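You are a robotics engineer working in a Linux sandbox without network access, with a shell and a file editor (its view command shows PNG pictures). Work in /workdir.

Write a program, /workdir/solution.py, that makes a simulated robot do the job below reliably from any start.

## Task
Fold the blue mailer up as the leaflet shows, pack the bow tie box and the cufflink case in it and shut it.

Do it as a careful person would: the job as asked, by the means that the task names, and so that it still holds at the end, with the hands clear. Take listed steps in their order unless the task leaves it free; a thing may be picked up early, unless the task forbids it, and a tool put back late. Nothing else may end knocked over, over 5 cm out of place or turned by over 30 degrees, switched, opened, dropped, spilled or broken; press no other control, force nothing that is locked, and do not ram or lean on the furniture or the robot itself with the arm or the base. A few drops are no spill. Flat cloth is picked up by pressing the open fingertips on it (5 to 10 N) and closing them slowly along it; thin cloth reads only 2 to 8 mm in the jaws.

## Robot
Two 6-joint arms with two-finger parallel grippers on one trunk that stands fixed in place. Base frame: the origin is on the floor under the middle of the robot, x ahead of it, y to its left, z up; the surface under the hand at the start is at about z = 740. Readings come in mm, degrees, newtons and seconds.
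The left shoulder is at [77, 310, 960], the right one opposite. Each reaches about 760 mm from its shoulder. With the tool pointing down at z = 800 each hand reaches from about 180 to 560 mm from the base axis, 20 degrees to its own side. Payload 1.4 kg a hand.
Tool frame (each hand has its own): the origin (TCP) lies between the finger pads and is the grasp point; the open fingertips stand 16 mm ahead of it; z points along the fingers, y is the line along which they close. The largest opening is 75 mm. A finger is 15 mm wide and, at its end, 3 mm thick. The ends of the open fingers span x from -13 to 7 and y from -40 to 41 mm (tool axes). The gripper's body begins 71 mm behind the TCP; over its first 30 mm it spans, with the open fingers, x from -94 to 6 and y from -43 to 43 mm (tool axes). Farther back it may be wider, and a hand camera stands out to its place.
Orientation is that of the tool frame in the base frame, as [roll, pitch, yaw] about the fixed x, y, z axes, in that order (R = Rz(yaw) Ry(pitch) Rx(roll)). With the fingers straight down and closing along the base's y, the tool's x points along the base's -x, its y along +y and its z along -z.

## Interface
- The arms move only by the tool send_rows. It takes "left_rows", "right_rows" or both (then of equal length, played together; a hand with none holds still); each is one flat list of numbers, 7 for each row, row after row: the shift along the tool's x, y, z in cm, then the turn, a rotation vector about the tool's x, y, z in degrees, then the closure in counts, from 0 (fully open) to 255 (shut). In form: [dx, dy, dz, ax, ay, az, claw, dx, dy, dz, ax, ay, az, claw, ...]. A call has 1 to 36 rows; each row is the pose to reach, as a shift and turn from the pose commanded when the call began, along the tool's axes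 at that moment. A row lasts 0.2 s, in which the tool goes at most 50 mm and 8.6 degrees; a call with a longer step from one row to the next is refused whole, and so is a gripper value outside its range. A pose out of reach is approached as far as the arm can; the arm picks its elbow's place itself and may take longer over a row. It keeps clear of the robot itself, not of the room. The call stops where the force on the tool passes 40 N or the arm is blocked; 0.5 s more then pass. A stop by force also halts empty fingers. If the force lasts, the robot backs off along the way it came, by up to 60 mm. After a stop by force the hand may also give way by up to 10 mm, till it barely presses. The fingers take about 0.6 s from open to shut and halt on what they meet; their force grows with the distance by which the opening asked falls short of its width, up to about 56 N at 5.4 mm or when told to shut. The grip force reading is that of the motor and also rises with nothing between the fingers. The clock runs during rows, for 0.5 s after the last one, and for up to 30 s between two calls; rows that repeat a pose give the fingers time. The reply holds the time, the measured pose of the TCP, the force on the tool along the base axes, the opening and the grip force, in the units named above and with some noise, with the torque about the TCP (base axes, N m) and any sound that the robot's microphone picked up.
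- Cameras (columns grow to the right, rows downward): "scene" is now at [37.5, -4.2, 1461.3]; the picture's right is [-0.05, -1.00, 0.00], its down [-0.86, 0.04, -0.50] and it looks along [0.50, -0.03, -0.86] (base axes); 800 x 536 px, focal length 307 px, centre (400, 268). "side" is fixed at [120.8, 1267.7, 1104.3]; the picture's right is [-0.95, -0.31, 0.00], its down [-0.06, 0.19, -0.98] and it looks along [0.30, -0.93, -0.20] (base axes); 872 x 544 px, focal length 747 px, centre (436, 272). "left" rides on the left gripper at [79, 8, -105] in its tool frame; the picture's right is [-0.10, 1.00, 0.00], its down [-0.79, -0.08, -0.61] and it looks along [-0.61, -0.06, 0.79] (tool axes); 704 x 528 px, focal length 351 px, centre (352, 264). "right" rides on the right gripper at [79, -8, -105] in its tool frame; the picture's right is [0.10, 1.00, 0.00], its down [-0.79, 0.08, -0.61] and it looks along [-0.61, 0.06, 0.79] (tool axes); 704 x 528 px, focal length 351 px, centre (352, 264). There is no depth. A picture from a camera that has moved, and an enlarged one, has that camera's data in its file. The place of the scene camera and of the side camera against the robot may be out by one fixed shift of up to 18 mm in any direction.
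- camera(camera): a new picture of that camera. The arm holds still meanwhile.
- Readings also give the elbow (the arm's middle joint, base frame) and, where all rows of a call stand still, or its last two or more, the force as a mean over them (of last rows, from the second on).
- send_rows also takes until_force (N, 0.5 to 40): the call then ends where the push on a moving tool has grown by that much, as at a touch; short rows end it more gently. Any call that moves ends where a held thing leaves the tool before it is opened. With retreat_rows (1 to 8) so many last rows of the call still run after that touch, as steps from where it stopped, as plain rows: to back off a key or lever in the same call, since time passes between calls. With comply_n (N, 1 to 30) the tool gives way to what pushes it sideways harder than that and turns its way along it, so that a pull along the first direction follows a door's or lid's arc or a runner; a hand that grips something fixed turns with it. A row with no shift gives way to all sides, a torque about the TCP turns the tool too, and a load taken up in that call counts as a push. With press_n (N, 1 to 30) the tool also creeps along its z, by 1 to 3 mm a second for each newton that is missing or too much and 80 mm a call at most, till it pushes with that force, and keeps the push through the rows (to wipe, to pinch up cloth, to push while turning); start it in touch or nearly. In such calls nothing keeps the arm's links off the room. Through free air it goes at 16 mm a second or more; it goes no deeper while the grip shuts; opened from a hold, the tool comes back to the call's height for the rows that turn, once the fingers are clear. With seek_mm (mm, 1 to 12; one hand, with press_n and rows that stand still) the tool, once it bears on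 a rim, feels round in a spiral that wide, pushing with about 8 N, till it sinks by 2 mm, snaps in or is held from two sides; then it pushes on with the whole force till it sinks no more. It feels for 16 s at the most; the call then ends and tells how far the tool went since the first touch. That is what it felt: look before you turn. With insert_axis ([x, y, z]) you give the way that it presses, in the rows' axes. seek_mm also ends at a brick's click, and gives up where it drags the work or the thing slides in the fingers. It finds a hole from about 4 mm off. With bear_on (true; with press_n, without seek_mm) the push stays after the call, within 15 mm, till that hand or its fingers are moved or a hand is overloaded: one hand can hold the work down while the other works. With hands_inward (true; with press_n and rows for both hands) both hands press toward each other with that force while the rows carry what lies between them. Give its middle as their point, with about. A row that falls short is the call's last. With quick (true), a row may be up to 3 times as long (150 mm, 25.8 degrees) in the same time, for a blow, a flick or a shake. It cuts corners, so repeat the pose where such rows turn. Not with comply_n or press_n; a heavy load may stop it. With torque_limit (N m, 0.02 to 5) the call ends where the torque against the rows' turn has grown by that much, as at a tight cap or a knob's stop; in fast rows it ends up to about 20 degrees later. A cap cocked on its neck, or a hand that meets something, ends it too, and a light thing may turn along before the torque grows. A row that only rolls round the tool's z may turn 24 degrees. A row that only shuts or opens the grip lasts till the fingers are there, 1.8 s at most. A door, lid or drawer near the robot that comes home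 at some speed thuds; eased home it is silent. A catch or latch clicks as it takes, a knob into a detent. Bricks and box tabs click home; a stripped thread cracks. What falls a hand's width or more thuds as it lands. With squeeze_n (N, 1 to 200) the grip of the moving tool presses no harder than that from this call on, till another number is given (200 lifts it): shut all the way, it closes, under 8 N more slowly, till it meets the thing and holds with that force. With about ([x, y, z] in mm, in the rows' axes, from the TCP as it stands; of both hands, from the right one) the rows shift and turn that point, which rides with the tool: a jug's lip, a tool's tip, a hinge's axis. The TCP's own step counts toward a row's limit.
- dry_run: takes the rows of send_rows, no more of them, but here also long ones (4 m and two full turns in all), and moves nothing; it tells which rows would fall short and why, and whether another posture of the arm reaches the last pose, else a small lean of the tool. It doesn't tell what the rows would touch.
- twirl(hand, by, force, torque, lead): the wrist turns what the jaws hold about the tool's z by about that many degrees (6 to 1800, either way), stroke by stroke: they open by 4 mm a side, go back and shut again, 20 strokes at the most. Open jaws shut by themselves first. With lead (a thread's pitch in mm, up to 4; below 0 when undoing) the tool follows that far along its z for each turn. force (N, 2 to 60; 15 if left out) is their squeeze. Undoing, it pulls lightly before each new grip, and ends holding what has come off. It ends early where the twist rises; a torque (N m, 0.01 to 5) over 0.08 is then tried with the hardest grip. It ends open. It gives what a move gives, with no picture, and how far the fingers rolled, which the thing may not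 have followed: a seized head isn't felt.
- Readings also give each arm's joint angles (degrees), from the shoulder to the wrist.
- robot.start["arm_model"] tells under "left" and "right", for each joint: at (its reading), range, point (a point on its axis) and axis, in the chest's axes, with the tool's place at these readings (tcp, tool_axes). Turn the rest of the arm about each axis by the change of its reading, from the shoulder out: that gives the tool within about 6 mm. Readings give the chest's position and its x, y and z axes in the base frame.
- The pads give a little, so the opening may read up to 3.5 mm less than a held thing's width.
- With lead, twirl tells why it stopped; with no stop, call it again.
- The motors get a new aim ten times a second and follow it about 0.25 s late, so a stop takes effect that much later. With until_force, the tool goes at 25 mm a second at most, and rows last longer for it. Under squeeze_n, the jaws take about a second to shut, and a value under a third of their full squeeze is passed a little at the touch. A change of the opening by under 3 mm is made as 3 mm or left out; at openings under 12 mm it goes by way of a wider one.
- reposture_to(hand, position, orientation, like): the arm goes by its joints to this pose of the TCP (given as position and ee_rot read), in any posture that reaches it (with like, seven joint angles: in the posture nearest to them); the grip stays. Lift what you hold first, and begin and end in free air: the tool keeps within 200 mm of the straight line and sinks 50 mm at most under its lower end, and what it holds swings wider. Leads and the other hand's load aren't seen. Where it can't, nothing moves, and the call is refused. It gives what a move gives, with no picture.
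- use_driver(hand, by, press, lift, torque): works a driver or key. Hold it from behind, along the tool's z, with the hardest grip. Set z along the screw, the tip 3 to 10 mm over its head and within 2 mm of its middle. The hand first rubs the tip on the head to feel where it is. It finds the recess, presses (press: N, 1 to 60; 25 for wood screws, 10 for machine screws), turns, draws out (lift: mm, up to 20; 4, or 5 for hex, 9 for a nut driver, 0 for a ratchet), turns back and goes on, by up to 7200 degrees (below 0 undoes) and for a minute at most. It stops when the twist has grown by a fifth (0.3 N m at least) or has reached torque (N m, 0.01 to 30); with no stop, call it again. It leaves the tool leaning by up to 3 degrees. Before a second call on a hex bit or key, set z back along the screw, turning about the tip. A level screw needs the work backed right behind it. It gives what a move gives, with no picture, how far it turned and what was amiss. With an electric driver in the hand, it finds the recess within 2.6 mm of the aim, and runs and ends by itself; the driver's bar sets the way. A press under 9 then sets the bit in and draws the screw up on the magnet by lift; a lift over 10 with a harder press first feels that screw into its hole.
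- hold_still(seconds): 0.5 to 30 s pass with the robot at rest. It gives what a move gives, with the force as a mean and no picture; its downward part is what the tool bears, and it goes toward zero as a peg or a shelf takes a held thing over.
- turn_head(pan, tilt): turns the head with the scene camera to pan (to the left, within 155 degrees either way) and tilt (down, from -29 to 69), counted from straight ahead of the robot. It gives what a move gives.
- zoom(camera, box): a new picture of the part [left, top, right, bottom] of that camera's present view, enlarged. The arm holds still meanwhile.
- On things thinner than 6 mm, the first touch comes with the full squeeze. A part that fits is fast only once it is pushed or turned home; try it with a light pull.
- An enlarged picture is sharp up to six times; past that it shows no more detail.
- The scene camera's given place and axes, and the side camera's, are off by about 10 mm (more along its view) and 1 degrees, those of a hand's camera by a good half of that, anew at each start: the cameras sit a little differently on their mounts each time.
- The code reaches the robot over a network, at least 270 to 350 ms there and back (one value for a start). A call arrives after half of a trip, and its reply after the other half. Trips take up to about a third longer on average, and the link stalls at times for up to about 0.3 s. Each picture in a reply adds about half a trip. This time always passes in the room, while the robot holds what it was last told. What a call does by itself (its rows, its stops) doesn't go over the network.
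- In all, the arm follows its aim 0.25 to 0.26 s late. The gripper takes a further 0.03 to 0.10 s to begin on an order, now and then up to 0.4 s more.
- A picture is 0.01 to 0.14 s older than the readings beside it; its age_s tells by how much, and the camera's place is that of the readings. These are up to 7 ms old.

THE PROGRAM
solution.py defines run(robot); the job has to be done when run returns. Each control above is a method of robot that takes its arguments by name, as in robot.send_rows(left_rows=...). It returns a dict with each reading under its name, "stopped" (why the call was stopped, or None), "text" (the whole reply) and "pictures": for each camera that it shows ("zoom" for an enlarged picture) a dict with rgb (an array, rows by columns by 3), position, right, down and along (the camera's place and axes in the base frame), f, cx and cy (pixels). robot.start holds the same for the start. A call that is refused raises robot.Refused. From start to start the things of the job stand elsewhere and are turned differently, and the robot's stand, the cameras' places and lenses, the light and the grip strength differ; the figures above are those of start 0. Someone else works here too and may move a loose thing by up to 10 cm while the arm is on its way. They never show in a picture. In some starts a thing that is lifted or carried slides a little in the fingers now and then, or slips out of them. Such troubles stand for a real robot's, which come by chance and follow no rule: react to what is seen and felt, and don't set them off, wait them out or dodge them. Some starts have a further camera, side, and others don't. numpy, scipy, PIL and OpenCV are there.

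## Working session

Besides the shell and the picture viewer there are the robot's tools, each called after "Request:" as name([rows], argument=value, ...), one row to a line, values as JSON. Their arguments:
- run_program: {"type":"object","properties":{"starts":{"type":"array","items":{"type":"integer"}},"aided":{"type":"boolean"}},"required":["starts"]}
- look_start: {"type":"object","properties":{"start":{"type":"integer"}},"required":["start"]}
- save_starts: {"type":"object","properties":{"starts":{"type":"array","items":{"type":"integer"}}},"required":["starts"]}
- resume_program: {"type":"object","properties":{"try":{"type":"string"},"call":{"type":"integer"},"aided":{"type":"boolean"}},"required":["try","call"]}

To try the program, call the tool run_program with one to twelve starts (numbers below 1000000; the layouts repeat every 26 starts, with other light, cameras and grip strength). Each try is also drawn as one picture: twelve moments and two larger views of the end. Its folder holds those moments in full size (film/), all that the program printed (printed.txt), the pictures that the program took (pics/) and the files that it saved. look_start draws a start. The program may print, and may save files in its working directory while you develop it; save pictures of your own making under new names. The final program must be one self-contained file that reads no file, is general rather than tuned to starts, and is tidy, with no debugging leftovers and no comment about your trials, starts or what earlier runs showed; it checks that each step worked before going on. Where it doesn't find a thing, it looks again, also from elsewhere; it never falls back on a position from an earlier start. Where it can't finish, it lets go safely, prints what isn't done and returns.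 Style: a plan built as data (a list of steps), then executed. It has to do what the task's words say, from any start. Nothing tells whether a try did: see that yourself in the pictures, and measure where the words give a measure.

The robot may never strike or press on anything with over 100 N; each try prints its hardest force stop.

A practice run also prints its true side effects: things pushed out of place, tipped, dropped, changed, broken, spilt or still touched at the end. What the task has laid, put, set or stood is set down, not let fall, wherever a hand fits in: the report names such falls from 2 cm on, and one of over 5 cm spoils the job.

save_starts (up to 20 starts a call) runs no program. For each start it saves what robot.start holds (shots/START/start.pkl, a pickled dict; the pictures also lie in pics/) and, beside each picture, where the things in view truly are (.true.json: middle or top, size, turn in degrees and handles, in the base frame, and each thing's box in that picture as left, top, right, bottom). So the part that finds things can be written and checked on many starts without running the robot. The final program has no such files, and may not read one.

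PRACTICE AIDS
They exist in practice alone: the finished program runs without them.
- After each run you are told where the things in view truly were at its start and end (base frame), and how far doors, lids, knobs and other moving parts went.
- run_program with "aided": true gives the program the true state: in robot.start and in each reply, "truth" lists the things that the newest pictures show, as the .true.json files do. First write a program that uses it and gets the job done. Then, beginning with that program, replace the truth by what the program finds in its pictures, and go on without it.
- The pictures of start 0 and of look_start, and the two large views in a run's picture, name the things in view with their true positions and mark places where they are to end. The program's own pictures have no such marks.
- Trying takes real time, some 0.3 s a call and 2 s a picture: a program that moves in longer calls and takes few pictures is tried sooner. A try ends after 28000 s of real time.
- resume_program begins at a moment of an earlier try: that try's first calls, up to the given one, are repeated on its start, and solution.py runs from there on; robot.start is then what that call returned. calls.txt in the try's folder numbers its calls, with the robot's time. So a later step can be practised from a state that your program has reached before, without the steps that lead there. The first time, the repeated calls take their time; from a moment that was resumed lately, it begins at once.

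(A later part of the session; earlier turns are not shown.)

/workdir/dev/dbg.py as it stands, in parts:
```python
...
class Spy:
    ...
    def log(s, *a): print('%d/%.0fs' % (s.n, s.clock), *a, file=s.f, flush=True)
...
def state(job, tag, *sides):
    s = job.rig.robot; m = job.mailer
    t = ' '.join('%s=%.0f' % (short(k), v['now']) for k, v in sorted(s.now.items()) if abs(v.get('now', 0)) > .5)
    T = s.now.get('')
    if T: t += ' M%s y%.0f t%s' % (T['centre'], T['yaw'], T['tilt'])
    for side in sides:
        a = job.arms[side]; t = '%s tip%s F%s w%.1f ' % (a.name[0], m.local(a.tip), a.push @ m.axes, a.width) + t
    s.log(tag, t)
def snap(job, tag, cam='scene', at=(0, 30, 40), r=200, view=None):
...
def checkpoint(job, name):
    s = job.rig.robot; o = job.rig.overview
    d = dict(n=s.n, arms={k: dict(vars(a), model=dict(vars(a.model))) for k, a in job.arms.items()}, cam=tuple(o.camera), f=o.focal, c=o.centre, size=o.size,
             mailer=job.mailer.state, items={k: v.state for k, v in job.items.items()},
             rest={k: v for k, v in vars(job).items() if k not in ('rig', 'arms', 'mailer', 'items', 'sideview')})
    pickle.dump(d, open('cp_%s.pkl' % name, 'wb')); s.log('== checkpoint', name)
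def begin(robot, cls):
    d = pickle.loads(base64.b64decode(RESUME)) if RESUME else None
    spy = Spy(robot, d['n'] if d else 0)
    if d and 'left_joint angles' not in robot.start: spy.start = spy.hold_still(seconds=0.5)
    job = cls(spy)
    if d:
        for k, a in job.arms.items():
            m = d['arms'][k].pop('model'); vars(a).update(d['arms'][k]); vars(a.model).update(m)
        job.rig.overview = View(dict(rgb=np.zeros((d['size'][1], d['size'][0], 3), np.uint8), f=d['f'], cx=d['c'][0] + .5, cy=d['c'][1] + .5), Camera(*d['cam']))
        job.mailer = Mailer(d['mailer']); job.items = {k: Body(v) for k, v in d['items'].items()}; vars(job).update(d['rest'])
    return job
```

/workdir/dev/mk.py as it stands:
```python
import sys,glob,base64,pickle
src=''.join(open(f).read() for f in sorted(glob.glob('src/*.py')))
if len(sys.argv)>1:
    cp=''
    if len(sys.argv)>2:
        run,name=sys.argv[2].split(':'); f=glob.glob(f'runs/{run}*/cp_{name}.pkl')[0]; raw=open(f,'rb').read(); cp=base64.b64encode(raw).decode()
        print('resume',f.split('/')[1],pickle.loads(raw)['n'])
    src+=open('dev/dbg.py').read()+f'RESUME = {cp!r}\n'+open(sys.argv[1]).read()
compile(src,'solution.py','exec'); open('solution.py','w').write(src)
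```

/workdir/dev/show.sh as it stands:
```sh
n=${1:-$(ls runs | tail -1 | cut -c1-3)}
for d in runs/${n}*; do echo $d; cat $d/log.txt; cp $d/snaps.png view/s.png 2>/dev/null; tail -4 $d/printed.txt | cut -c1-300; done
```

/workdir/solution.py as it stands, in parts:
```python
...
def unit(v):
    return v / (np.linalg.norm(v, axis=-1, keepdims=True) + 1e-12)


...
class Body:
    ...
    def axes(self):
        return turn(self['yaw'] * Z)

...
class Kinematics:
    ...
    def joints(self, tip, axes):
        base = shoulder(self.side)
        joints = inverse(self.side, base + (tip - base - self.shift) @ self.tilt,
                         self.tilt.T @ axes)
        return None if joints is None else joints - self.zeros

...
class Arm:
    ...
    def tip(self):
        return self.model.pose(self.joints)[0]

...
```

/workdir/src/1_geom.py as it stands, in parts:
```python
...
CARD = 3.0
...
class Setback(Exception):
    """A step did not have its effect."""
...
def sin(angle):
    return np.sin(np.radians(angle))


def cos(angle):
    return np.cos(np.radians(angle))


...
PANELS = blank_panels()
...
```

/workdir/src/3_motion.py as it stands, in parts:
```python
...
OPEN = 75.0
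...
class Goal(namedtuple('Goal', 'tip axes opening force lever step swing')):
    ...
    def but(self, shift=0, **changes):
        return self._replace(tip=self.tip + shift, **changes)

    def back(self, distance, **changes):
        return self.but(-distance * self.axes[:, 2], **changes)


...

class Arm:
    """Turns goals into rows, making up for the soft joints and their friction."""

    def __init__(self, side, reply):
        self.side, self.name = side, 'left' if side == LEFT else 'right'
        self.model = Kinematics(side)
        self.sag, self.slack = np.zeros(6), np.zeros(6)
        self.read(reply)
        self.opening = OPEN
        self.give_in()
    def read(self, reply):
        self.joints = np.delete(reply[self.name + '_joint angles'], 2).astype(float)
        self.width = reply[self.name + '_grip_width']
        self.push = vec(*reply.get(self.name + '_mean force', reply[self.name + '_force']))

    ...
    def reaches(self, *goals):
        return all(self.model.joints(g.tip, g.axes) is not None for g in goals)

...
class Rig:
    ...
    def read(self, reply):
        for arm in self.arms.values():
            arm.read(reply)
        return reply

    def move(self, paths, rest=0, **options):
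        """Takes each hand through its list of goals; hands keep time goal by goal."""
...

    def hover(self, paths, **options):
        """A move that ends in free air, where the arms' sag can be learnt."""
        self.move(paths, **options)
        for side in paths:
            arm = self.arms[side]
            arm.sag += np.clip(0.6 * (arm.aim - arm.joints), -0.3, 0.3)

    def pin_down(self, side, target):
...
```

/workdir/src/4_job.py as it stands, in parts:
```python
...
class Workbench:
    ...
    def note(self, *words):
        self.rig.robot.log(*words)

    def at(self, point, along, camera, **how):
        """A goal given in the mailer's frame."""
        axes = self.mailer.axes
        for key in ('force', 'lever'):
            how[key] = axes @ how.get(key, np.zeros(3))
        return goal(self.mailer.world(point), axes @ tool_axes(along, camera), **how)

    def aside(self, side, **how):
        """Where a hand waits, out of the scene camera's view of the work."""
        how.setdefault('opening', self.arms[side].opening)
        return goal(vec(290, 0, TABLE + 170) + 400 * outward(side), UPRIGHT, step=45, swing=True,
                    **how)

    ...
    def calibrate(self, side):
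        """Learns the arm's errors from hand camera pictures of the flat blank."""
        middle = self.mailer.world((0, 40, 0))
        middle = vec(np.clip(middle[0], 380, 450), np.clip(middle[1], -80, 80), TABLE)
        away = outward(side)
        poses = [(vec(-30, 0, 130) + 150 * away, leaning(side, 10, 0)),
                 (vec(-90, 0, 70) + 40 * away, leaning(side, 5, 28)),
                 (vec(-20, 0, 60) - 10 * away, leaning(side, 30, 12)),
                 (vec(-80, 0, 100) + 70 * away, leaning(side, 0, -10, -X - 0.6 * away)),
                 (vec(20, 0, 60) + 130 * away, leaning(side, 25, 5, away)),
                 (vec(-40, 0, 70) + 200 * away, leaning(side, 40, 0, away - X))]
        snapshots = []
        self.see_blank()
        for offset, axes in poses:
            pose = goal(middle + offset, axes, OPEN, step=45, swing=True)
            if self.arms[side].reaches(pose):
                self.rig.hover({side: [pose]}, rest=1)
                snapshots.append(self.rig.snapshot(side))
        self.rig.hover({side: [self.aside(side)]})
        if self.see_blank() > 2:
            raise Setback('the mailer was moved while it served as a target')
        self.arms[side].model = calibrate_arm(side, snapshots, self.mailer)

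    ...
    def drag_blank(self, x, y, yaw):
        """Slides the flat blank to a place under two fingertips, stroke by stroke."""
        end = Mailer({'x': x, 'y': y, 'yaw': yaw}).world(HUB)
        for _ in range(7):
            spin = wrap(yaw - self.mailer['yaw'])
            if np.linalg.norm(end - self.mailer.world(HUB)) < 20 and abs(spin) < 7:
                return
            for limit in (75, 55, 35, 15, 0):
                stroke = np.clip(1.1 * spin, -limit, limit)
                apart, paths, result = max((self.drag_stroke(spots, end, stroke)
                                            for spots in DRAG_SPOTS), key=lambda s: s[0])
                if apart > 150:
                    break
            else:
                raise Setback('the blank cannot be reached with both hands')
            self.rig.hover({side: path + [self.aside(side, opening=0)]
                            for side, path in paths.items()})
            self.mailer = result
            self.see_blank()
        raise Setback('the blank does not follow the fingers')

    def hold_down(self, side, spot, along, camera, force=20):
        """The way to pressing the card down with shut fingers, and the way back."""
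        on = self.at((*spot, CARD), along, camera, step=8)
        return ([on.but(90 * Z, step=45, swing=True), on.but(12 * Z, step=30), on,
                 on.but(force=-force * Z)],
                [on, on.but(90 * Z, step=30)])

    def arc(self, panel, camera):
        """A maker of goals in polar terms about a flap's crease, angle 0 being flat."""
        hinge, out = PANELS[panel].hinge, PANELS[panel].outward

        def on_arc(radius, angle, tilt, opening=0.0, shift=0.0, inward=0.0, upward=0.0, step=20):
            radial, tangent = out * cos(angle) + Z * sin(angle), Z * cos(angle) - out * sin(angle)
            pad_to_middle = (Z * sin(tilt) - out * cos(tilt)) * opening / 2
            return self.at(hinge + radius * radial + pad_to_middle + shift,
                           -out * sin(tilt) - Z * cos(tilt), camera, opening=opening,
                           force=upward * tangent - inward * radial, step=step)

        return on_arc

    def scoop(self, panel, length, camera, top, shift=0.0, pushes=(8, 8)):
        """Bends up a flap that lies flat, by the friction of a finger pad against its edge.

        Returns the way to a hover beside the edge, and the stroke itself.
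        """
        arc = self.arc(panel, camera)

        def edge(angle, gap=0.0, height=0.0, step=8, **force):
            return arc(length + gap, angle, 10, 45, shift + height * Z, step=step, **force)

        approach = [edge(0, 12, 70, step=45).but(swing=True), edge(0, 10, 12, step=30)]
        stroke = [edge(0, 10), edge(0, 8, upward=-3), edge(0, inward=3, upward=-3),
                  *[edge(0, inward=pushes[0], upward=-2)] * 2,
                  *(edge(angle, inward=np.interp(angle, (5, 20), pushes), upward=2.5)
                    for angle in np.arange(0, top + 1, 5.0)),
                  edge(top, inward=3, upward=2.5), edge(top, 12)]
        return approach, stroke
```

View /workdir/view/s.png

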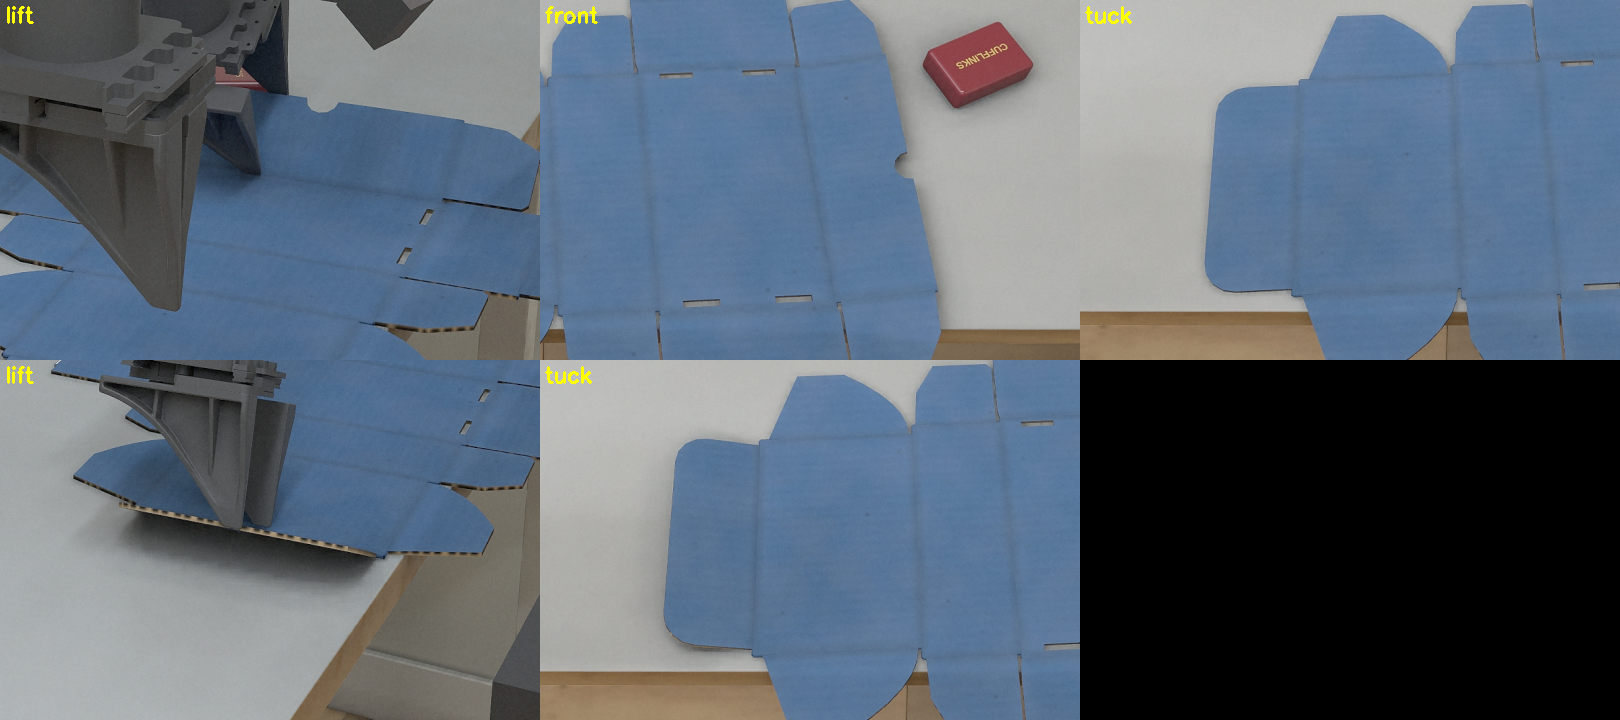

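```bash
cd /workdir
python3 - <<'E'
p='src/4_job.py'; s=open(p).read()
i=s.index("    def scoop(self")
s=s[:i]+'''    def peel(self, side, panel, length, camera, shift=0.0, span=OPEN, squeeze=12, top=50):
        """Bends up a flap that lies flat.

        One fingertip pins the card behind the crease, the other one bears on the flap's edge,
        and the hand rolls over the first.
        """
        hinge, out = PANELS[panel].hinge + shift, PANELS[panel].outward
        pin = hinge + (length - span) * out + CARD / 2 * Z

        def fingers(angle=0.0, gap=0.0, lift=0.0, bearing=1.0, opening=span, step=8, **how):
            edge = hinge + out * (length * cos(angle) + CARD / 2 * sin(angle)) \\
                + Z * (length * sin(angle) - CARD / 2 * cos(angle))
            line = edge - pin - lift * Z
            return self.at(edge - line / 2 + gap * out, out * line[2] - Z * (line @ out), camera,
                           opening=opening, lever=line / 2 * bearing, step=step, **how)

        beside = fingers(gap=8, lift=6)
        self.rig.hover({side: [beside.but(70 * Z, step=45, swing=True), beside.but(12 * Z, step=30)]})
        self.rig.move({side: [beside, beside.but(force=-3 * Z),
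                              fingers(gap=-1, lift=6, force=-3 * Z - 1.5 * out, step=5),
                              fingers(bearing=-0.5, force=-27 * Z)]})
        load = -27 * Z - squeeze / 2.5 * out
        rolled = [fingers(angle, bearing=-1.1, opening=0, force=load, step=12)
                  for angle in np.linspace(5, top, 9)]
        self.rig.move({side: [fingers(bearing=-0.7, opening=0, force=load)] * 4 + rolled},
                      squeeze_n=squeeze)
        self.note('rolled', self.arms[side].width, self.rig.robot.now.get(panel if isinstance(panel, str) else '', {}))
        let_go = rolled[-1].but(opening=OPEN)
        self.rig.move({side: [let_go, let_go, let_go.but(force=np.zeros(3)),
                              let_go.back(50, force=np.zeros(3), step=30)]}, squeeze_n=200)

    def swing_front_wall(self, side, camera, shift, top):
        """Takes the bent-up front wall by its faces and swings it about its crease."""
        arc = self.arc('front', camera)
        under = arc(48, 3, 50, 36, shift)
        out = self.mailer.axes @ PANELS['front'].outward
        self.rig.hover({side: [under.but(35 * out + 50 * Z, step=45, swing=True),
                               under.but(35 * out + 3 * Z)]})
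        self.rig.move({side: [under.but(step=12), arc(42, 20, 50, 20, shift, step=8),
                              *[arc(42, 38, 50, 0, shift, step=8).but(force=-3 * Z)] * 3]})
        state(self, 'gripped', side)
        self.rig.move({side: [arc(42, angle, 90 - angle, 0, shift, step=12).but(force=-8 * Z)
                              for angle in np.linspace(45, top, 8)]})
        state(self, 'swung', side)
        upright = arc(42, 92, -2, 0, shift, step=12)
        open_ = self.at(PANELS['front'].hinge + shift + 42 * Z, -Z, camera, opening=30)
        self.rig.move({side: [upright.but(force=-3 * Z), open_, open_, open_.back(60)]})
'''
open(p,'w').write(s)
E
cat > dev/x.py <<'E'
def run(robot):
    j=begin(robot,Workbench); log=j.rig.robot.log; mv=j.rig.move
    lid=j.lid_side; fr=-lid; near=lid*X
    j.peel(fr,'front',67,near,30*X,squeeze=14); state(j,'peeled',fr)
    j.swing_front_wall(fr,near,30*X,114); state(j,'front',fr)
    j.rig.hover({fr:[j.aside(fr)]})
    snap(j,'front',r=260); state(j,'')
    snap(j,'tuck',at=(0,200,0),r=150)
    j.peel(lid,'tuck',61,near); state(j,'peeled',lid)
    down,up=j.hold_down(fr,(0,0),-Z+0.55*Y-0.2*near,near,15)
    arc=j.arc('tuck',near)
    j.rig.hover({fr:[down[0].but(40*Z),down[0]],lid:[arc(100,35,50).but(swing=True,step=45),arc(80,3,50)]})
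    mv({fr:down[1:],lid:[arc(80,3,50)]}); state(j,'held',lid,fr)
    mv({lid:[arc(48,3,50,step=10)]}); state(j,'under',lid)
    snap(j,'under','side',at=(0,150,40))
    arc=j.arc('back',near)
    for lo,hi in ((5,45),(50,100)):
        mv({lid:[arc(np.interp(t,(0,30),(228,215)),t,50,upward=.7,step=25) for t in range(lo,hi+1,5)]}); state(j,'raise %d'%hi,lid)
    snap(j,'100','side',at=(0,50,100))
    mv({lid:[arc(170,88,50),arc(55,85,50)]}); state(j,'down',lid)
    mv({lid:[arc(55,t,50,upward=4,step=10) for t in (95,105,115)]},rest=1); state(j,'115',lid)
    snap(j,'115','side',at=(0,50,100))
    mv({lid:[arc(60,70,50),arc(130,50,50)]}); state(j,'rest',lid)
    j.rig.hover({fr:up+[j.aside(fr)],lid:[j.aside(lid)]})
    snap(j,'A done',r=260); state(j,'end'); checkpoint(j,'walls')
E
python3 dev/mk.py dev/x.py 018:A
```

```text
resume 018_start4 42
```

Request:
resume_program(try="018_start4", call=42, aided=true)

```text
start 4: the program crashed; ended at 85 s after 3 calls; force stops 0; side effects: gift mailer front is still touched; picture: runs/023_start4/film.png
truly, at the start (base frame, mm): blue mailer middle [447.0, 2.0, 741.0], turned 38.0 degrees; bow tie box middle [533.0, 450.0, 749.0], turned 56.0 degrees; blue mailer inside top [444.0, 5.0, 743.0], turned 38.0 degrees; cufflink case middle [506.0, -296.0, 751.0], turned 116.0 degrees; blue mailer tuck flap middle [282.0, 217.0, 741.0], turned to -0.0 degrees (shut 90.0, open 0.0); blue mailer right lid wing middle [423.0, 216.0, 741.0], turned to 0.0 degrees (shut 90.0, open 0.0); blue mailer left front ear middle [406.0, -144.0, 741.0], turned to -0.0 degrees (shut 90.0, open 0.0); blue mailer left inner wall middle [284.0, -123.0, 741.0], turned to -0.0 degrees (shut 90.0, open 0.0); blue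 mailer lid middle [335.0, 148.0, 741.0], turned to -0.0 degrees (shut 90.0, open 0.0)
truly, at the end (base frame, mm): blue mailer middle [411.0, -104.0, 741.0], turned 3.0 degrees; bow tie box middle [533.0, 450.0, 749.0], turned 56.0 degrees; blue mailer inside top [411.0, -100.0, 743.0], turned 3.0 degrees; cufflink case middle [506.0, -296.0, 751.0], turned 116.0 degrees; blue mailer front wall middle [416.0, -186.0, 766.0], turned to 47.2 degrees (shut 90.0, open 0.0); blue mailer right front ear middle [537.0, -178.0, 765.0], turned to 0.0 degrees (shut 90.0, open 0.0); blue mailer right outer wall middle [543.0, -97.0, 742.0], turned to 0.0 degrees (shut 90.0, open 0.0); blue mailer left front ear middle [295.0, -192.0, 765.0], turned to 0.0 degrees (shut 90.0, open 0.0); blue mailer right wall top middle [579.0, -94.0, 742.0], turned to -0.0 degrees (shut 90.0, open 0.0); blue mailer back wall middle [405.0, -12.0, 742.0], turned to 0.0 degrees (shut 90.0, open 0.0); blue mailer left outer wall middle [279.0, -112.0, 742.0], turned to 0.0 degrees (shut 90.0, open 0.0); blue mailer right back ear middle [527.0, -6.0, 742.0], turned to 0.0 degrees (shut 90.0, open 0.0); blue mailer right inner wall middle [616.0, -92.0, 742.0], turned to 0.0 degrees (shut 90.0, open 0.0); blue mailer left wall top middle [242.0, -115.0, 742.0], turned to 0.0 degrees (shut 90.0, open 0.0); blue mailer left back ear middle [284.0, -21.0, 742.0], turned to 0.0 degrees (shut 90.0, open 0.0); blue mailer left inner wall middle [206.0, -117.0, 742.0], turned to 0.0 degrees (shut 90.0, open 0.0)
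truly, parts that move: blue mailer tuck flap turns from 90 (shut) to 0 (open) degrees: -0 at the start, -0 to -0 on the way, 0 at the end; blue mailer right lid wing turns from 90 (shut) to 0 (open) degrees: 0 at the start, 0 to 0.1 on the way, 0.1 at the end; blue mailer left front ear turns from 90 (shut) to 0 (open) degrees: -0 at the start, -0 to -0 on the way, 0 at the end; blue mailer left inner wall turns from 90 (shut) to 0 (open) degrees: -0 at the start, -0 to -0 on the way, 0 at the end; blue mailer lid turns from 90 (shut) to 0 (open) degrees: -0 at the start, -0 to -0 on the way, -0 at the end; blue mailer front wall turns from 90 (shut) to 0 (open) degrees: 0 at the start, 0 to 47.2 on the way, 47.2 at the end; blue mailer left outer wall turns from 90 (shut) to 0 (open) degrees: 0 at the start, 0 to 0 on the way, 0 at the end; blue mailer left wall top turns from 90 (shut) to 0 (open) degrees: -0 at the start, -0 to -0 on the way, 0 at the end
Traceback (most recent call last):
  File "solution.py", line 969, in run
    j.peel(fr,'front',67,near,30*X,squeeze=14); state(j,'peeled',fr)
    ~~~~~~^^^^^^^^^^^^^^^^^^^^^^^^^^^^^^^^^^^^
  File "solution.py", line 882, in peel
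    self.rig.move({side: [let_go, let_go, let_go.but(force=np.zeros(3)),
    ~~~~~~~~~~~~~^^^^^^^^^^^^^^^^^^^^^^^^^^^^^^^^^^^^^^^^^^^^^^^^^^^^^^^
  File "solution.py", line 635, in move
    count = max(arm.rows_needed(a, b) for arm, a, b in zip(arms, starts, ends))
  File "solution.py", line 635, in <genexpr>
    count = max(arm.rows_needed(a, b) for arm, a, b in zip(arms, starts, ends))
                ~~~~~~~~~~~~~~~^^^^^^
  File "solution.py", line 574, in rows_needed
    a, b = self.solve(start.tip, start.axes), self.solve(end.tip, end.axes)
                                              ~~~~~~~~~~^^^^^^^^^^^^^^^^^^^
  File "solution.py", line 570, in solve
    raise Setback(f'the {self.name} arm cannot reach {np.round(tip)}')
<run_path>.Setback: the right arm cannot reach [ 444. -136.  804.]
```

```bash
cd /workdir && sh dev/show.sh
```

```text
runs/023_start4
45/84s rolled 63.0 {}
                                              ~~~~~~~~~~^^^^^^^^^^^^^^^^^^^
  File "solution.py", line 570, in solve
    raise Setback(f'the {self.name} arm cannot reach {np.round(tip)}')
<run_path>.Setback: the right arm cannot reach [ 444. -136.  804.]
```

View /workdir/view/s.png

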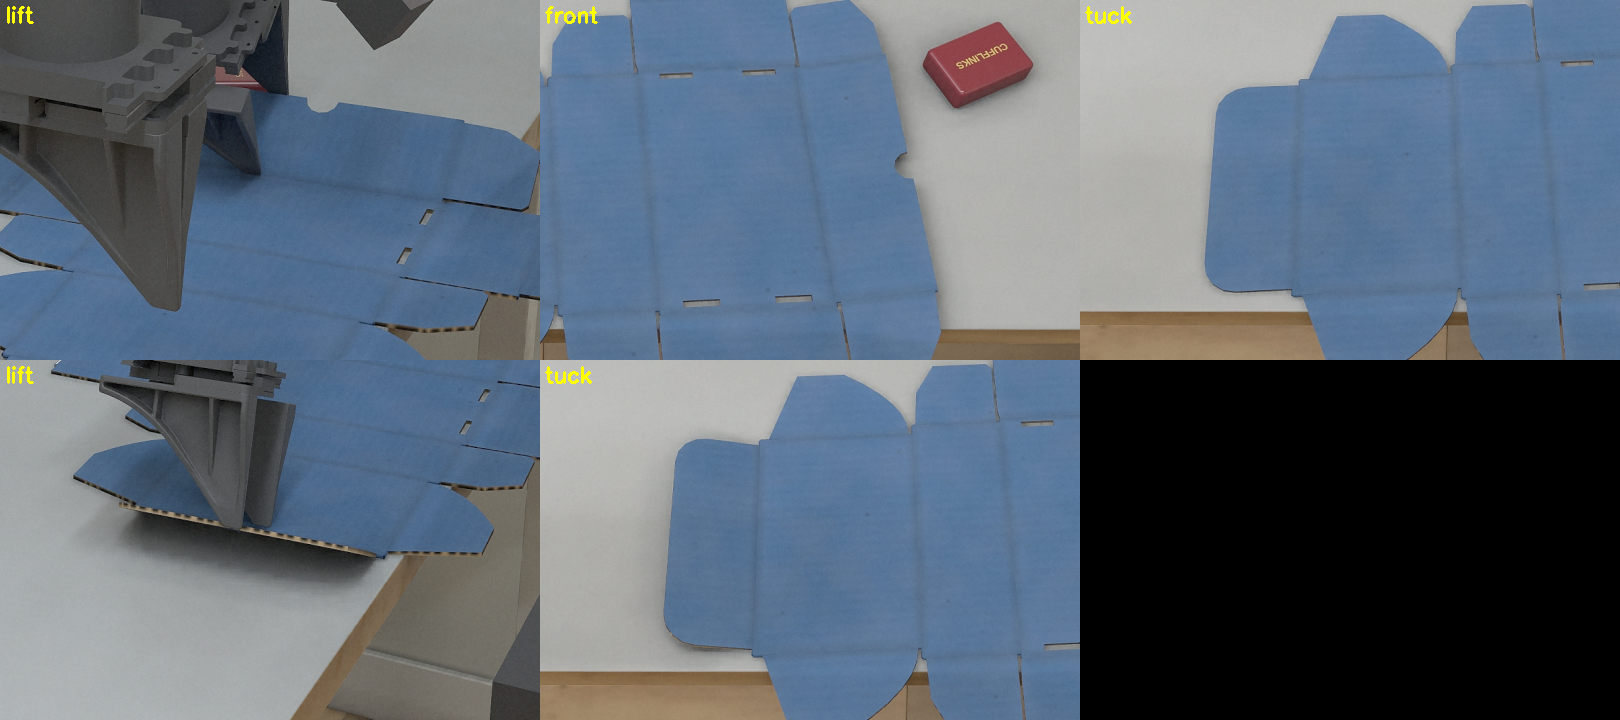

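```bash
cd /workdir && cat > dev/fake.py <<'E'
"""offline reach check: python3 dev/fake.py  (runs solution.py's run() with an ideal arm; env POSE=x,y,yaw overrides)"""
import sys,os,pickle,traceback,numpy as np
G={}; exec(compile(open('solution.py').read(),'solution.py','exec'),G)
class Fake:
    class Refused(Exception): pass
    def __init__(s):
        s.start=pickle.load(open('shots/4/start.pkl','rb')); s.t=0
    def __getattr__(s,n):
        def call(**k):
            rows=k.get('left_rows') or k.get('right_rows') or []; s.t+=len(rows)/7*.2+.85
            return dict(s.start,stopped=None,text='',clock=s.t)
        return call
def read(self,reply):
    for a in self.arms.values(): a.joints=a.aim.copy(); a.width=a.opening
    return reply
G['Rig'].read=read
G['snap']=lambda *a,**k:None; G['checkpoint']=lambda *a:None
worst={}
sol=G['Arm'].solve
def solve(self,tip,axes):
    j=self.model.joints(tip,axes)
    if j is None:
        fr=[f for f in traceback.extract_stack() if f.filename=='solution.py' and f.name not in('move','hover','rows_needed','between','<genexpr>','<listcomp>')]
        lo,hi=G['JOINT_MIN'].copy(),G['JOINT_MAX'].copy(); G['JOINT_MIN'][:]=-999; G['JOINT_MAX'][:]=999
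        j=self.model.joints(tip,axes); G['JOINT_MIN'][:]=lo; G['JOINT_MAX'][:]=hi
        key=(fr[-1].name,fr[-1].lineno,self.name)
        if key not in worst: worst[key]=1; print('UNREACHABLE',key,tip.round(),axes[:,2].round(2),None if j is None else j.round())
        return self.aim if j is None else j
    return j
G['Arm'].solve=solve
beg=G['begin']
for pose in sys.argv[1:] or ['']:
    def begin(r,c):
        j=beg(r,c)
        if pose: j.mailer=j.mailer.but(zip(G['PLACE'],map(float,pose.split(','))))
        if pose and abs(abs(j.mailer['yaw'])-180)<30: j.lid_side=1
        j.see=lambda *a,**k:j.mailer
        return j
    G['begin']=begin; worst.clear(); r=Fake(); os.chdir('/tmp'); G['run'](r); os.chdir('/workdir'); print(pose,'ok, sim time %.0f'%r.t)
E
python3 - <<'E'
p='src/4_job.py'; s=open(p).read()
s=s.replace('''            return self.at(edge - line / 2 + gap * out, out * line[2] - Z * (line @ out), camera,
                           opening=opening, lever=line / 2 * bearing, step=step, **how)''','''            along = unit(out * line[2] - Z * (line @ out)) - lean * camera
            return self.at(edge - line / 2 + gap * out, along, camera,
                           opening=opening, lever=line / 2 * bearing, step=step, **how)''')
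s=s.replace("span=OPEN, squeeze=12, top=50):","span=OPEN, squeeze=12, top=50, lean=0.0):")
s=s.replace("let_go.back(50, force=np.zeros(3), step=30)","let_go.but(50 * Z, force=np.zeros(3), step=30)")
open(p,'w').write(s)
E
sed -i 's/30\*X,squeeze=14/40*near,squeeze=14/; s/near,30\*X,114/near,40*near,114/' dev/x.py
python3 dev/mk.py dev/x.py 018:A; python3 dev/fake.py 411,-105,3 470,-120,8 470,-80,-8 370,-100,0 470,80,-172
```

```text
resume 018_start4 42
UNREACHABLE ('peel', 883, 'left') [398. 148. 815.] [-0.   0.6 -0.8] [ 36.  66.  47.  93. 120.  43.]
UNREACHABLE ('run', 978, 'left') [398. 148. 815.] [-0.   0.6 -0.8] [ 36.  66.  47.  93. 120.  43.]
411,-105,3 ok, sim time 63
UNREACHABLE ('peel', 879, 'left') [434. 135. 761.] [-0.1  0.5 -0.9] [ 32.  77.  33.  89. 113.  41.]
UNREACHABLE ('peel', 883, 'left') [435. 131. 765.] [-0.1  0.6 -0.8] None
470,-120,8 ok, sim time 65
UNREACHABLE ('peel', 879, 'right') [ 420. -151.  767.] [-0.1 -0.7 -0.7] [ 30.  85.  24. 103. 121.  52.]
UNREACHABLE ('peel', 883, 'right') [ 420. -151.  767.] [-0.1 -0.7 -0.7] [ 30.  85.  24. 103. 121.  52.]
UNREACHABLE ('swing_front_wall', 891, 'right') [ 420. -151.  767.] [-0.1 -0.7 -0.7] [ 30.  85.  24. 103. 121.  52.]
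UNREACHABLE ('peel', 879, 'left') [506. 177. 758.] [ 0.1  0.4 -0.9] None
UNREACHABLE ('peel', 883, 'left') [505. 171. 765.] [ 0.1  0.6 -0.8] None
UNREACHABLE ('run', 978, 'left') [515. 239. 799.] [-0.1 -0.8 -0.6] None
UNREACHABLE ('run', 979, 'left') [515. 237. 746.] [-0.1 -0.8 -0.6] None
UNREACHABLE ('run', 984, 'left') [476. -40. 956.] [-0.1 -0.8 -0.6] None
470,-80,-8 ok, sim time 69
370,-100,0 ok, sim time 63
UNREACHABLE ('peel', 879, 'left') [419. 153. 765.] [-0.1  0.6 -0.8] [ 33.  78.  34.  94. 119.  45.]
UNREACHABLE ('peel', 883, 'left') [420. 151. 767.] [-0.1  0.7 -0.7] None
UNREACHABLE ('peel', 879, 'right') [ 506. -175.  761.] [ 0.1 -0.5 -0.9] None
UNREACHABLE ('peel', 883, 'right') [ 505. -171.  765.] [ 0.1 -0.6 -0.8] None
UNREACHABLE ('run', 978, 'right') [ 515. -239.  799.] [-0.1  0.8 -0.6] None
UNREACHABLE ('run', 979, 'right') [ 515. -237.  746.] [-0.1  0.8 -0.6] None
UNREACHABLE ('run', 980, 'right') [ 510. -206.  744.] [-0.1  0.8 -0.6] None
UNREACHABLE ('run', 984, 'right') [ 510. -201.  761.] [-0.1  0.8 -0.6] None
UNREACHABLE ('run', 986, 'right') [ 499. -129.  894.] [-0.1  0.8 -0.6] [ 2. 72. 23. 94. 39. -3.]
470,80,-172 ok, sim time 74
```

```bash
cd /workdir && python3 - <<'E'
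p='src/3_motion.py'; s=open(p).read()
s=s.replace('''class Arm:
''','''Move = namedtuple('Move', 'paths free options')


def move(paths, **options):
    """One call's worth of motion: a list of goals for each hand that takes part."""
    return Move(paths, False, options)


def hover(paths, **options):
    """A move that ends in free air, where the arms' sag can be learnt."""
    return Move(paths, True, options)


class Arm:
''')
s=s.replace('''    def hover(self, paths, **options):
        """A move that ends in free air, where the arms' sag can be learnt."""
        self.move(paths, **options)
        for side in paths:
            arm = self.arms[side]
            arm.sag += np.clip(0.6 * (arm.aim - arm.joints), -0.3, 0.3)
''','''    def play(self, *moves):
        for paths, free, options in moves:
            self.move(paths, **options)
            for side in paths if free else ():
                arm = self.arms[side]
                arm.sag += np.clip(0.6 * (arm.aim - arm.joints), -0.3, 0.3)

    def can_play(self, moves):
        return all(self.arms[side].reaches(*path) for m in moves for side, path in m.paths.items())

    def play_first(self, candidates):
        """Plays the first list of moves that the arms can follow."""
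        for moves in candidates:
            if self.can_play(moves):
                return self.play(*moves)
        raise Setback('the work is out of reach')
''')
open(p,'w').write(s)
p='src/4_job.py'; s=open(p).read()
s=s.replace("self.rig.hover({side: [pose]}, rest=1)","self.rig.play(hover({side: [pose]}, rest=1))")
s=s.replace("self.rig.hover({side: [self.aside(side)]})","self.rig.play(hover({side: [self.aside(side)]}))")
s=s.replace('''            self.rig.hover({side: path + [self.aside(side, opening=0)]
                            for side, path in paths.items()})''','''            self.rig.play(hover({side: path + [self.aside(side, opening=0)]
                                 for side, path in paths.items()}))''')
i=s.index("    def arc(self")
s=s[:i]+'''    def arc(self, panel, camera, shift=0.0, lean=0.0):
        """A maker of goals in polar terms about a flap's crease, angle 0 being flat.

        The hand tilts away from the crease as asked, and leans toward its camera by `lean`.
        """
        hinge, out = PANELS[panel].hinge + shift, PANELS[panel].outward

        def on_arc(radius, angle, tilt, push=0.0, **how):
            along = (-out * sin(tilt) - Z * cos(tilt)) * cos(lean) - camera * sin(lean)
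            how.setdefault('force', push * (Z * cos(angle) - out * sin(angle)))
            how.setdefault('step', 20)
            return self.at(hinge + radius * (out * cos(angle) + Z * sin(angle)), along, camera, **how)

        return on_arc

    def peel(self, side, panel, length, camera, shift, lean, span=OPEN, squeeze=12, top=50):
        """Bends up a flap that lies flat.

        One fingertip pins the card behind the crease, the other one bears on the flap's edge,
        and the hand rolls over the first.
        """
        hinge, out = PANELS[panel].hinge + shift + 5 * sin(lean) * Z, PANELS[panel].outward
        pin = hinge + (length - span) * out + CARD / 2 * Z

        def fingers(angle=0.0, gap=0.0, lift=0.0, bearing=1.0, opening=span, step=8, **how):
            edge = hinge + out * (length * cos(angle) + CARD / 2 * sin(angle)) \\
                + Z * (length * sin(angle) - CARD / 2 * cos(angle))
            line = edge - pin - lift * Z
            along = unit(out * line[2] - Z * (line @ out)) * cos(lean) - camera * sin(lean)
            return self.at(edge - line / 2 + gap * out, along, camera,
                           opening=opening, lever=line / 2 * bearing, step=step, **how)

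        beside, load = fingers(gap=8, lift=6), -27 * Z - squeeze / 2.5 * out
        rolled = [fingers(angle, bearing=-1.1, opening=0, force=load, step=12)
                  for angle in np.linspace(5, top, 9)]
        let_go = rolled[-1].but(opening=OPEN)
        clear = fingers(top / 2, step=30).but(45 * Z)
        return [
            hover({side: [beside.but(70 * Z, step=45, swing=True), beside.but(12 * Z, step=30)]}),
            move({side: [beside, beside.but(force=-3 * Z),
                         fingers(gap=-1, lift=6, force=-3 * Z - 1.5 * out, step=5),
                         fingers(bearing=-0.5, force=-27 * Z)]}),
            move({side: [fingers(bearing=-0.7, opening=0, force=load)] * 4 + rolled},
                 squeeze_n=squeeze),
            move({side: [let_go, let_go, let_go.but(force=np.zeros(3)), clear]}, squeeze_n=200)]

    def swing_front_wall(self, side, camera, shift, lean, top):
        """Takes the bent-up front wall by its faces and swings it about its crease."""
        arc = self.arc('front', camera, shift, lean)
        under = arc(45, 20, 50, opening=36, step=12)
        out = self.mailer.axes @ PANELS['front'].outward
        held = arc(42, 38, 50, force=-3 * Z, step=8)
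        upright = arc(42, 92, -2, opening=30, step=12)
        return [
            hover({side: [under.but(35 * out + 50 * Z, step=45, swing=True),
                          under.but(35 * out + 3 * Z, step=30)]}),
            move({side: [under, arc(42, 30, 50, opening=20, step=8), held, held, held]}),
            move({side: [arc(42, angle, 90 - angle, force=-8 * Z, step=12)
                         for angle in np.linspace(45, top, 8)]}),
            move({side: [upright.but(opening=0, force=-3 * Z), upright, upright,
                         upright.back(60, step=30)]})]
'''
open(p,'w').write(s)
p='dev/dbg.py'; s=open(p).read()
s=s.replace("def begin(robot, cls):",'''def play(job, tag, candidates, snaps={}):
    for i, moves in enumerate(candidates):
        if job.rig.can_play(moves): break
    else: job.rig.robot.log('NONE FEASIBLE', tag); print('NONE FEASIBLE', tag)
    for k, m in enumerate(moves):
        job.rig.play(m)
        if not m.free: state(job, '%s(%d).%d' % (tag, i, k), *m.paths)
        if k in snaps: snap(job, '%s.%d' % (tag, k), *snaps[k])
def begin(robot, cls):''')
open(p,'w').write(s)
E
cat > dev/x.py <<'E'
def run(robot):
    j=begin(robot,Workbench); log=j.rig.robot.log
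    lid=j.lid_side; fr=-lid; near=lid*X; LE=(0,8,16,24,32)
    play(j,'peel',(j.peel(fr,'front',67,near,40*near,l,squeeze=14) for l in LE))
    play(j,'swing',(j.swing_front_wall(fr,near,40*near,l,114) for l in LE))
    j.rig.play(hover({fr:[j.aside(fr)]}))
    snap(j,'front',r=260); state(j,'')
    snap(j,'tuck',at=(0,200,0),r=150)
    play(j,'tuck',(j.peel(lid,'tuck',61,near,30*near,l) for l in LE))
    def back(l):
        down,up=j.hold_down(fr,(0,0),-Z+0.55*Y-0.2*near,near,15)
        arc=j.arc('tuck',near,0,l); a2=j.arc('back',near,0,l)
        return [hover({fr:[down[0].but(40*Z),down[0]],lid:[arc(100,35,50,swing=True,step=45),arc(80,3,50)]}),
            move({fr:down[1:]}), move({lid:[arc(48,3,50,step=10)]}),
            *(move({lid:[a2(np.interp(t,(0,30),(228,215)),t,50,.7,step=25) for t in range(lo,hi+1,5)]}) for lo,hi in ((5,45),(50,100))),
            move({lid:[a2(170,88,50),a2(55,85,50)]}),
            move({lid:[a2(55,t,50,4,step=10) for t in (95,105,115)]},rest=1),
            move({lid:[a2(60,70,50),a2(130,50,50)]}),
            hover({fr:up+[j.aside(fr)],lid:[j.aside(lid)]})]
    play(j,'back',map(back,LE),{2:('side',(0,150,40)),4:('side',(0,50,100)),6:('side',(0,50,100))})
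    snap(j,'A done',r=260); state(j,'end'); checkpoint(j,'walls')
E
python3 dev/mk.py dev/x.py 018:A; python3 dev/fake.py 411,-105,3 450,-120,8 450,-80,-8 370,-100,0 450,80,-172
```

```text
resume 018_start4 42
411,-105,3 ok, sim time 62
450,-120,8 ok, sim time 62
450,-80,-8 ok, sim time 63
370,-100,0 ok, sim time 62
450,80,-172 ok, sim time 63
```

Request:
resume_program(try="018_start4", call=42, aided=true)

```text
start 4: the program ran to its end; ended at 143 s after 29 calls; force stops 0; side effects: none; picture: runs/024_start4/film.png
truly, at the start (base frame, mm): blue mailer middle [447.0, 2.0, 741.0], turned 38.0 degrees; bow tie box middle [533.0, 450.0, 749.0], turned 56.0 degrees; blue mailer inside top [444.0, 5.0, 743.0], turned 38.0 degrees; cufflink case middle [506.0, -296.0, 751.0], turned 116.0 degrees; blue mailer tuck flap middle [282.0, 217.0, 741.0], turned to -0.0 degrees (shut 90.0, open 0.0); blue mailer right lid wing middle [423.0, 216.0, 741.0], turned to 0.0 degrees (shut 90.0, open 0.0); blue mailer left front ear middle [406.0, -144.0, 741.0], turned to -0.0 degrees (shut 90.0, open 0.0); blue mailer left inner wall middle [284.0, -123.0, 741.0], turned to -0.0 degrees (shut 90.0, open 0.0); blue mailer lid middle [335.0, 148.0, 741.0], turned to -0.0 degrees (shut 90.0, open 0.0)
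truly, at the end (base frame, mm): blue mailer middle [406.0, -78.0, 741.0], turned 3.0 degrees; bow tie box middle [533.0, 450.0, 749.0], turned 56.0 degrees; blue mailer inside top [405.0, -74.0, 743.0], turned 3.0 degrees; cufflink case middle [506.0, -296.0, 751.0], turned 116.0 degrees; blue mailer tuck flap middle [392.0, 192.0, 741.0], turned to 0.0 degrees (shut 90.0, open 0.0); blue mailer left front ear middle [288.0, -162.0, 767.0], turned to 0.0 degrees (shut 90.0, open 0.0); blue mailer front wall middle [410.0, -157.0, 768.0], turned to 53.1 degrees (shut 90.0, open 0.0); blue mailer left lid wing middle [285.0, 100.0, 742.0], turned to 0.2 degrees (shut 90.0, open 0.0); blue mailer lid middle [396.0, 105.0, 741.0], turned to 0.0 degrees (shut 90.0, open 0.0); blue mailer left outer wall middle [274.0, -85.0, 742.0], turned to 0.0 degrees (shut 90.0, open 0.0); blue mailer left wall top middle [237.0, -87.0, 742.0], turned to -0.0 degrees (shut 90.0, open 0.0); blue mailer left inner wall middle [201.0, -88.0, 742.0], turned to -0.0 degrees (shut 90.0, open 0.0); blue mailer right front ear middle [531.0, -150.0, 767.0], turned to 0.0 degrees (shut 90.0, open 0.0); blue mailer right lid wing middle [508.0, 111.0, 742.0], turned to 0.1 degrees (shut 90.0, open 0.0); blue mailer left back ear middle [280.0, 7.0, 742.0], turned to 0.1 degrees (shut 90.0, open 0.0); blue mailer back wall middle [401.0, 14.0, 741.0], turned to -0.0 degrees (shut 90.0, open 0.0)
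truly, parts that move: blue mailer tuck flap turns from 90 (shut) to 0 (open) degrees: -0 at the start, -0.1 to 0.1 on the way, 0 at the end; blue mailer right lid wing turns from 90 (shut) to 0 (open) degrees: 0 at the start, 0 to 0.1 on the way, 0.1 at the end; blue mailer left front ear turns from 90 (shut) to 0 (open) degrees: -0 at the start, -0 to -0 on the way, 0 at the end; blue mailer left inner wall turns from 90 (shut) to 0 (open) degrees: -0 at the start, -0 to -0 on the way, -0 at the end; blue mailer lid turns from 90 (shut) to 0 (open) degrees: -0 at the start, -0 to -0 on the way, 0 at the end; blue mailer front wall turns from 90 (shut) to 0 (open) degrees: 0 at the start, 0 to 106.8 on the way, 53.1 at the end; blue mailer left outer wall turns from 90 (shut) to 0 (open) degrees: 0 at the start, 0 to 0 on the way, 0 at the end; blue mailer left wall top turns from 90 (shut) to 0 (open) degrees: -0 at the start, -0 to -0 on the way, -0 at the end
```

```bash
cd /workdir && sh dev/show.sh
```

```text
runs/024_start4
44/81s peel(0).1 r tip[-41.5 -95.4   2.4] F[-0.9 -4.2 25. ] w74.7  M[411.0, -106.0, 742.0] y3 t0
45/85s peel(0).2 r tip[-42.4 -75.5  21.4] F[ 0.6 -0.4 18.6] w48.6 fw=11 M[411.0, -104.0, 742.0] y3 t0
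46/88s peel(0).3 r tip[-40.  -87.1  59.7] F[ 2.5  2.1 -2. ] w75.0 fw=11 M[410.0, -103.0, 742.0] y3 t0
48/94s swing(0).1 r tip[-39.1 -87.6  33.4] F[ 3.  -3.1  1.2] w2.7 fw=32 M[406.0, -86.0, 741.0] y3 t0
49/98s swing(0).2 r tip[-37.  -18.5  56.6] F[-3.4  0.7 16.7] w2.1 fw=107 M[405.0, -80.0, 741.0] y3 t0
50/100s swing(0).3 r tip[-37.3 -53.6 103.4] F[-1.9 -0.5 -2.5] w30.3 fw=53 M[405.0, -78.0, 742.0] y3 t0
52/102s  fw=53 M[405.0, -78.0, 742.0] y3 t0
55/108s tuck(0).1 l tip[-33.2 271.4   1.4] F[ 0.3 -1.  26.3] w74.1  M[406.0, -79.0, 742.0] y3 t0
56/112s tuck(0).2 l tip[-33.  245.6  12.6] F[-2.2  3.6 19.4] w30.9  M[406.0, -78.0, 742.0] y3 t0
57/115s tuck(0).3 l tip[-29.4 262.4  58.3] F[ 3.3 -2.9 -0.5] w74.7  M[406.0, -78.0, 742.0] y3 t0
59/121s back(0).1 r tip[-1.2 -0.   3.9] F[-0.2 -2.7 15.8] w0.0 fw=53 M[406.0, -78.0, 741.0] y3 t0
60/123s back(0).2 l tip[  2.8 290.2   6.8] F[ 5.7  3.2 -1.6] w0.0 fw=53 M[406.0, -78.0, 741.0] y3 t0
63/126s back(0).3 l tip[  2.1 208.4 154.8] F[ 0.7  1.  -1.8] w0.0 fw=53 M[406.0, -78.0, 741.0] y3 t0
64/129s back(0).4 l tip[ -0.4  21.  214.6] F[-4.3  4.  -0.2] w0.0 fw=53 M[406.0, -78.0, 741.0] y3 t0
66/133s back(0).5 l tip[ 1.1 62.5 55.2] F[ 0.2 -0.6  2. ] w0.0 fw=53 M[406.0, -78.0, 741.0] y3 t0
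67/134s back(0).6 l tip[-2.6 28.6 51. ] F[-2.5  2.9  1.3] w0.0 fw=53 M[406.0, -78.0, 741.0] y3 t0
69/137s back(0).7 l tip[  2.4 142.5  99.8] F[ 3.2 -1.6 -1.5] w0.0 fw=53 M[406.0, -78.0, 741.0] y3 t0
71/142s end fw=53 M[406.0, -78.0, 741.0] y3 t0
71/142s == checkpoint walls
```

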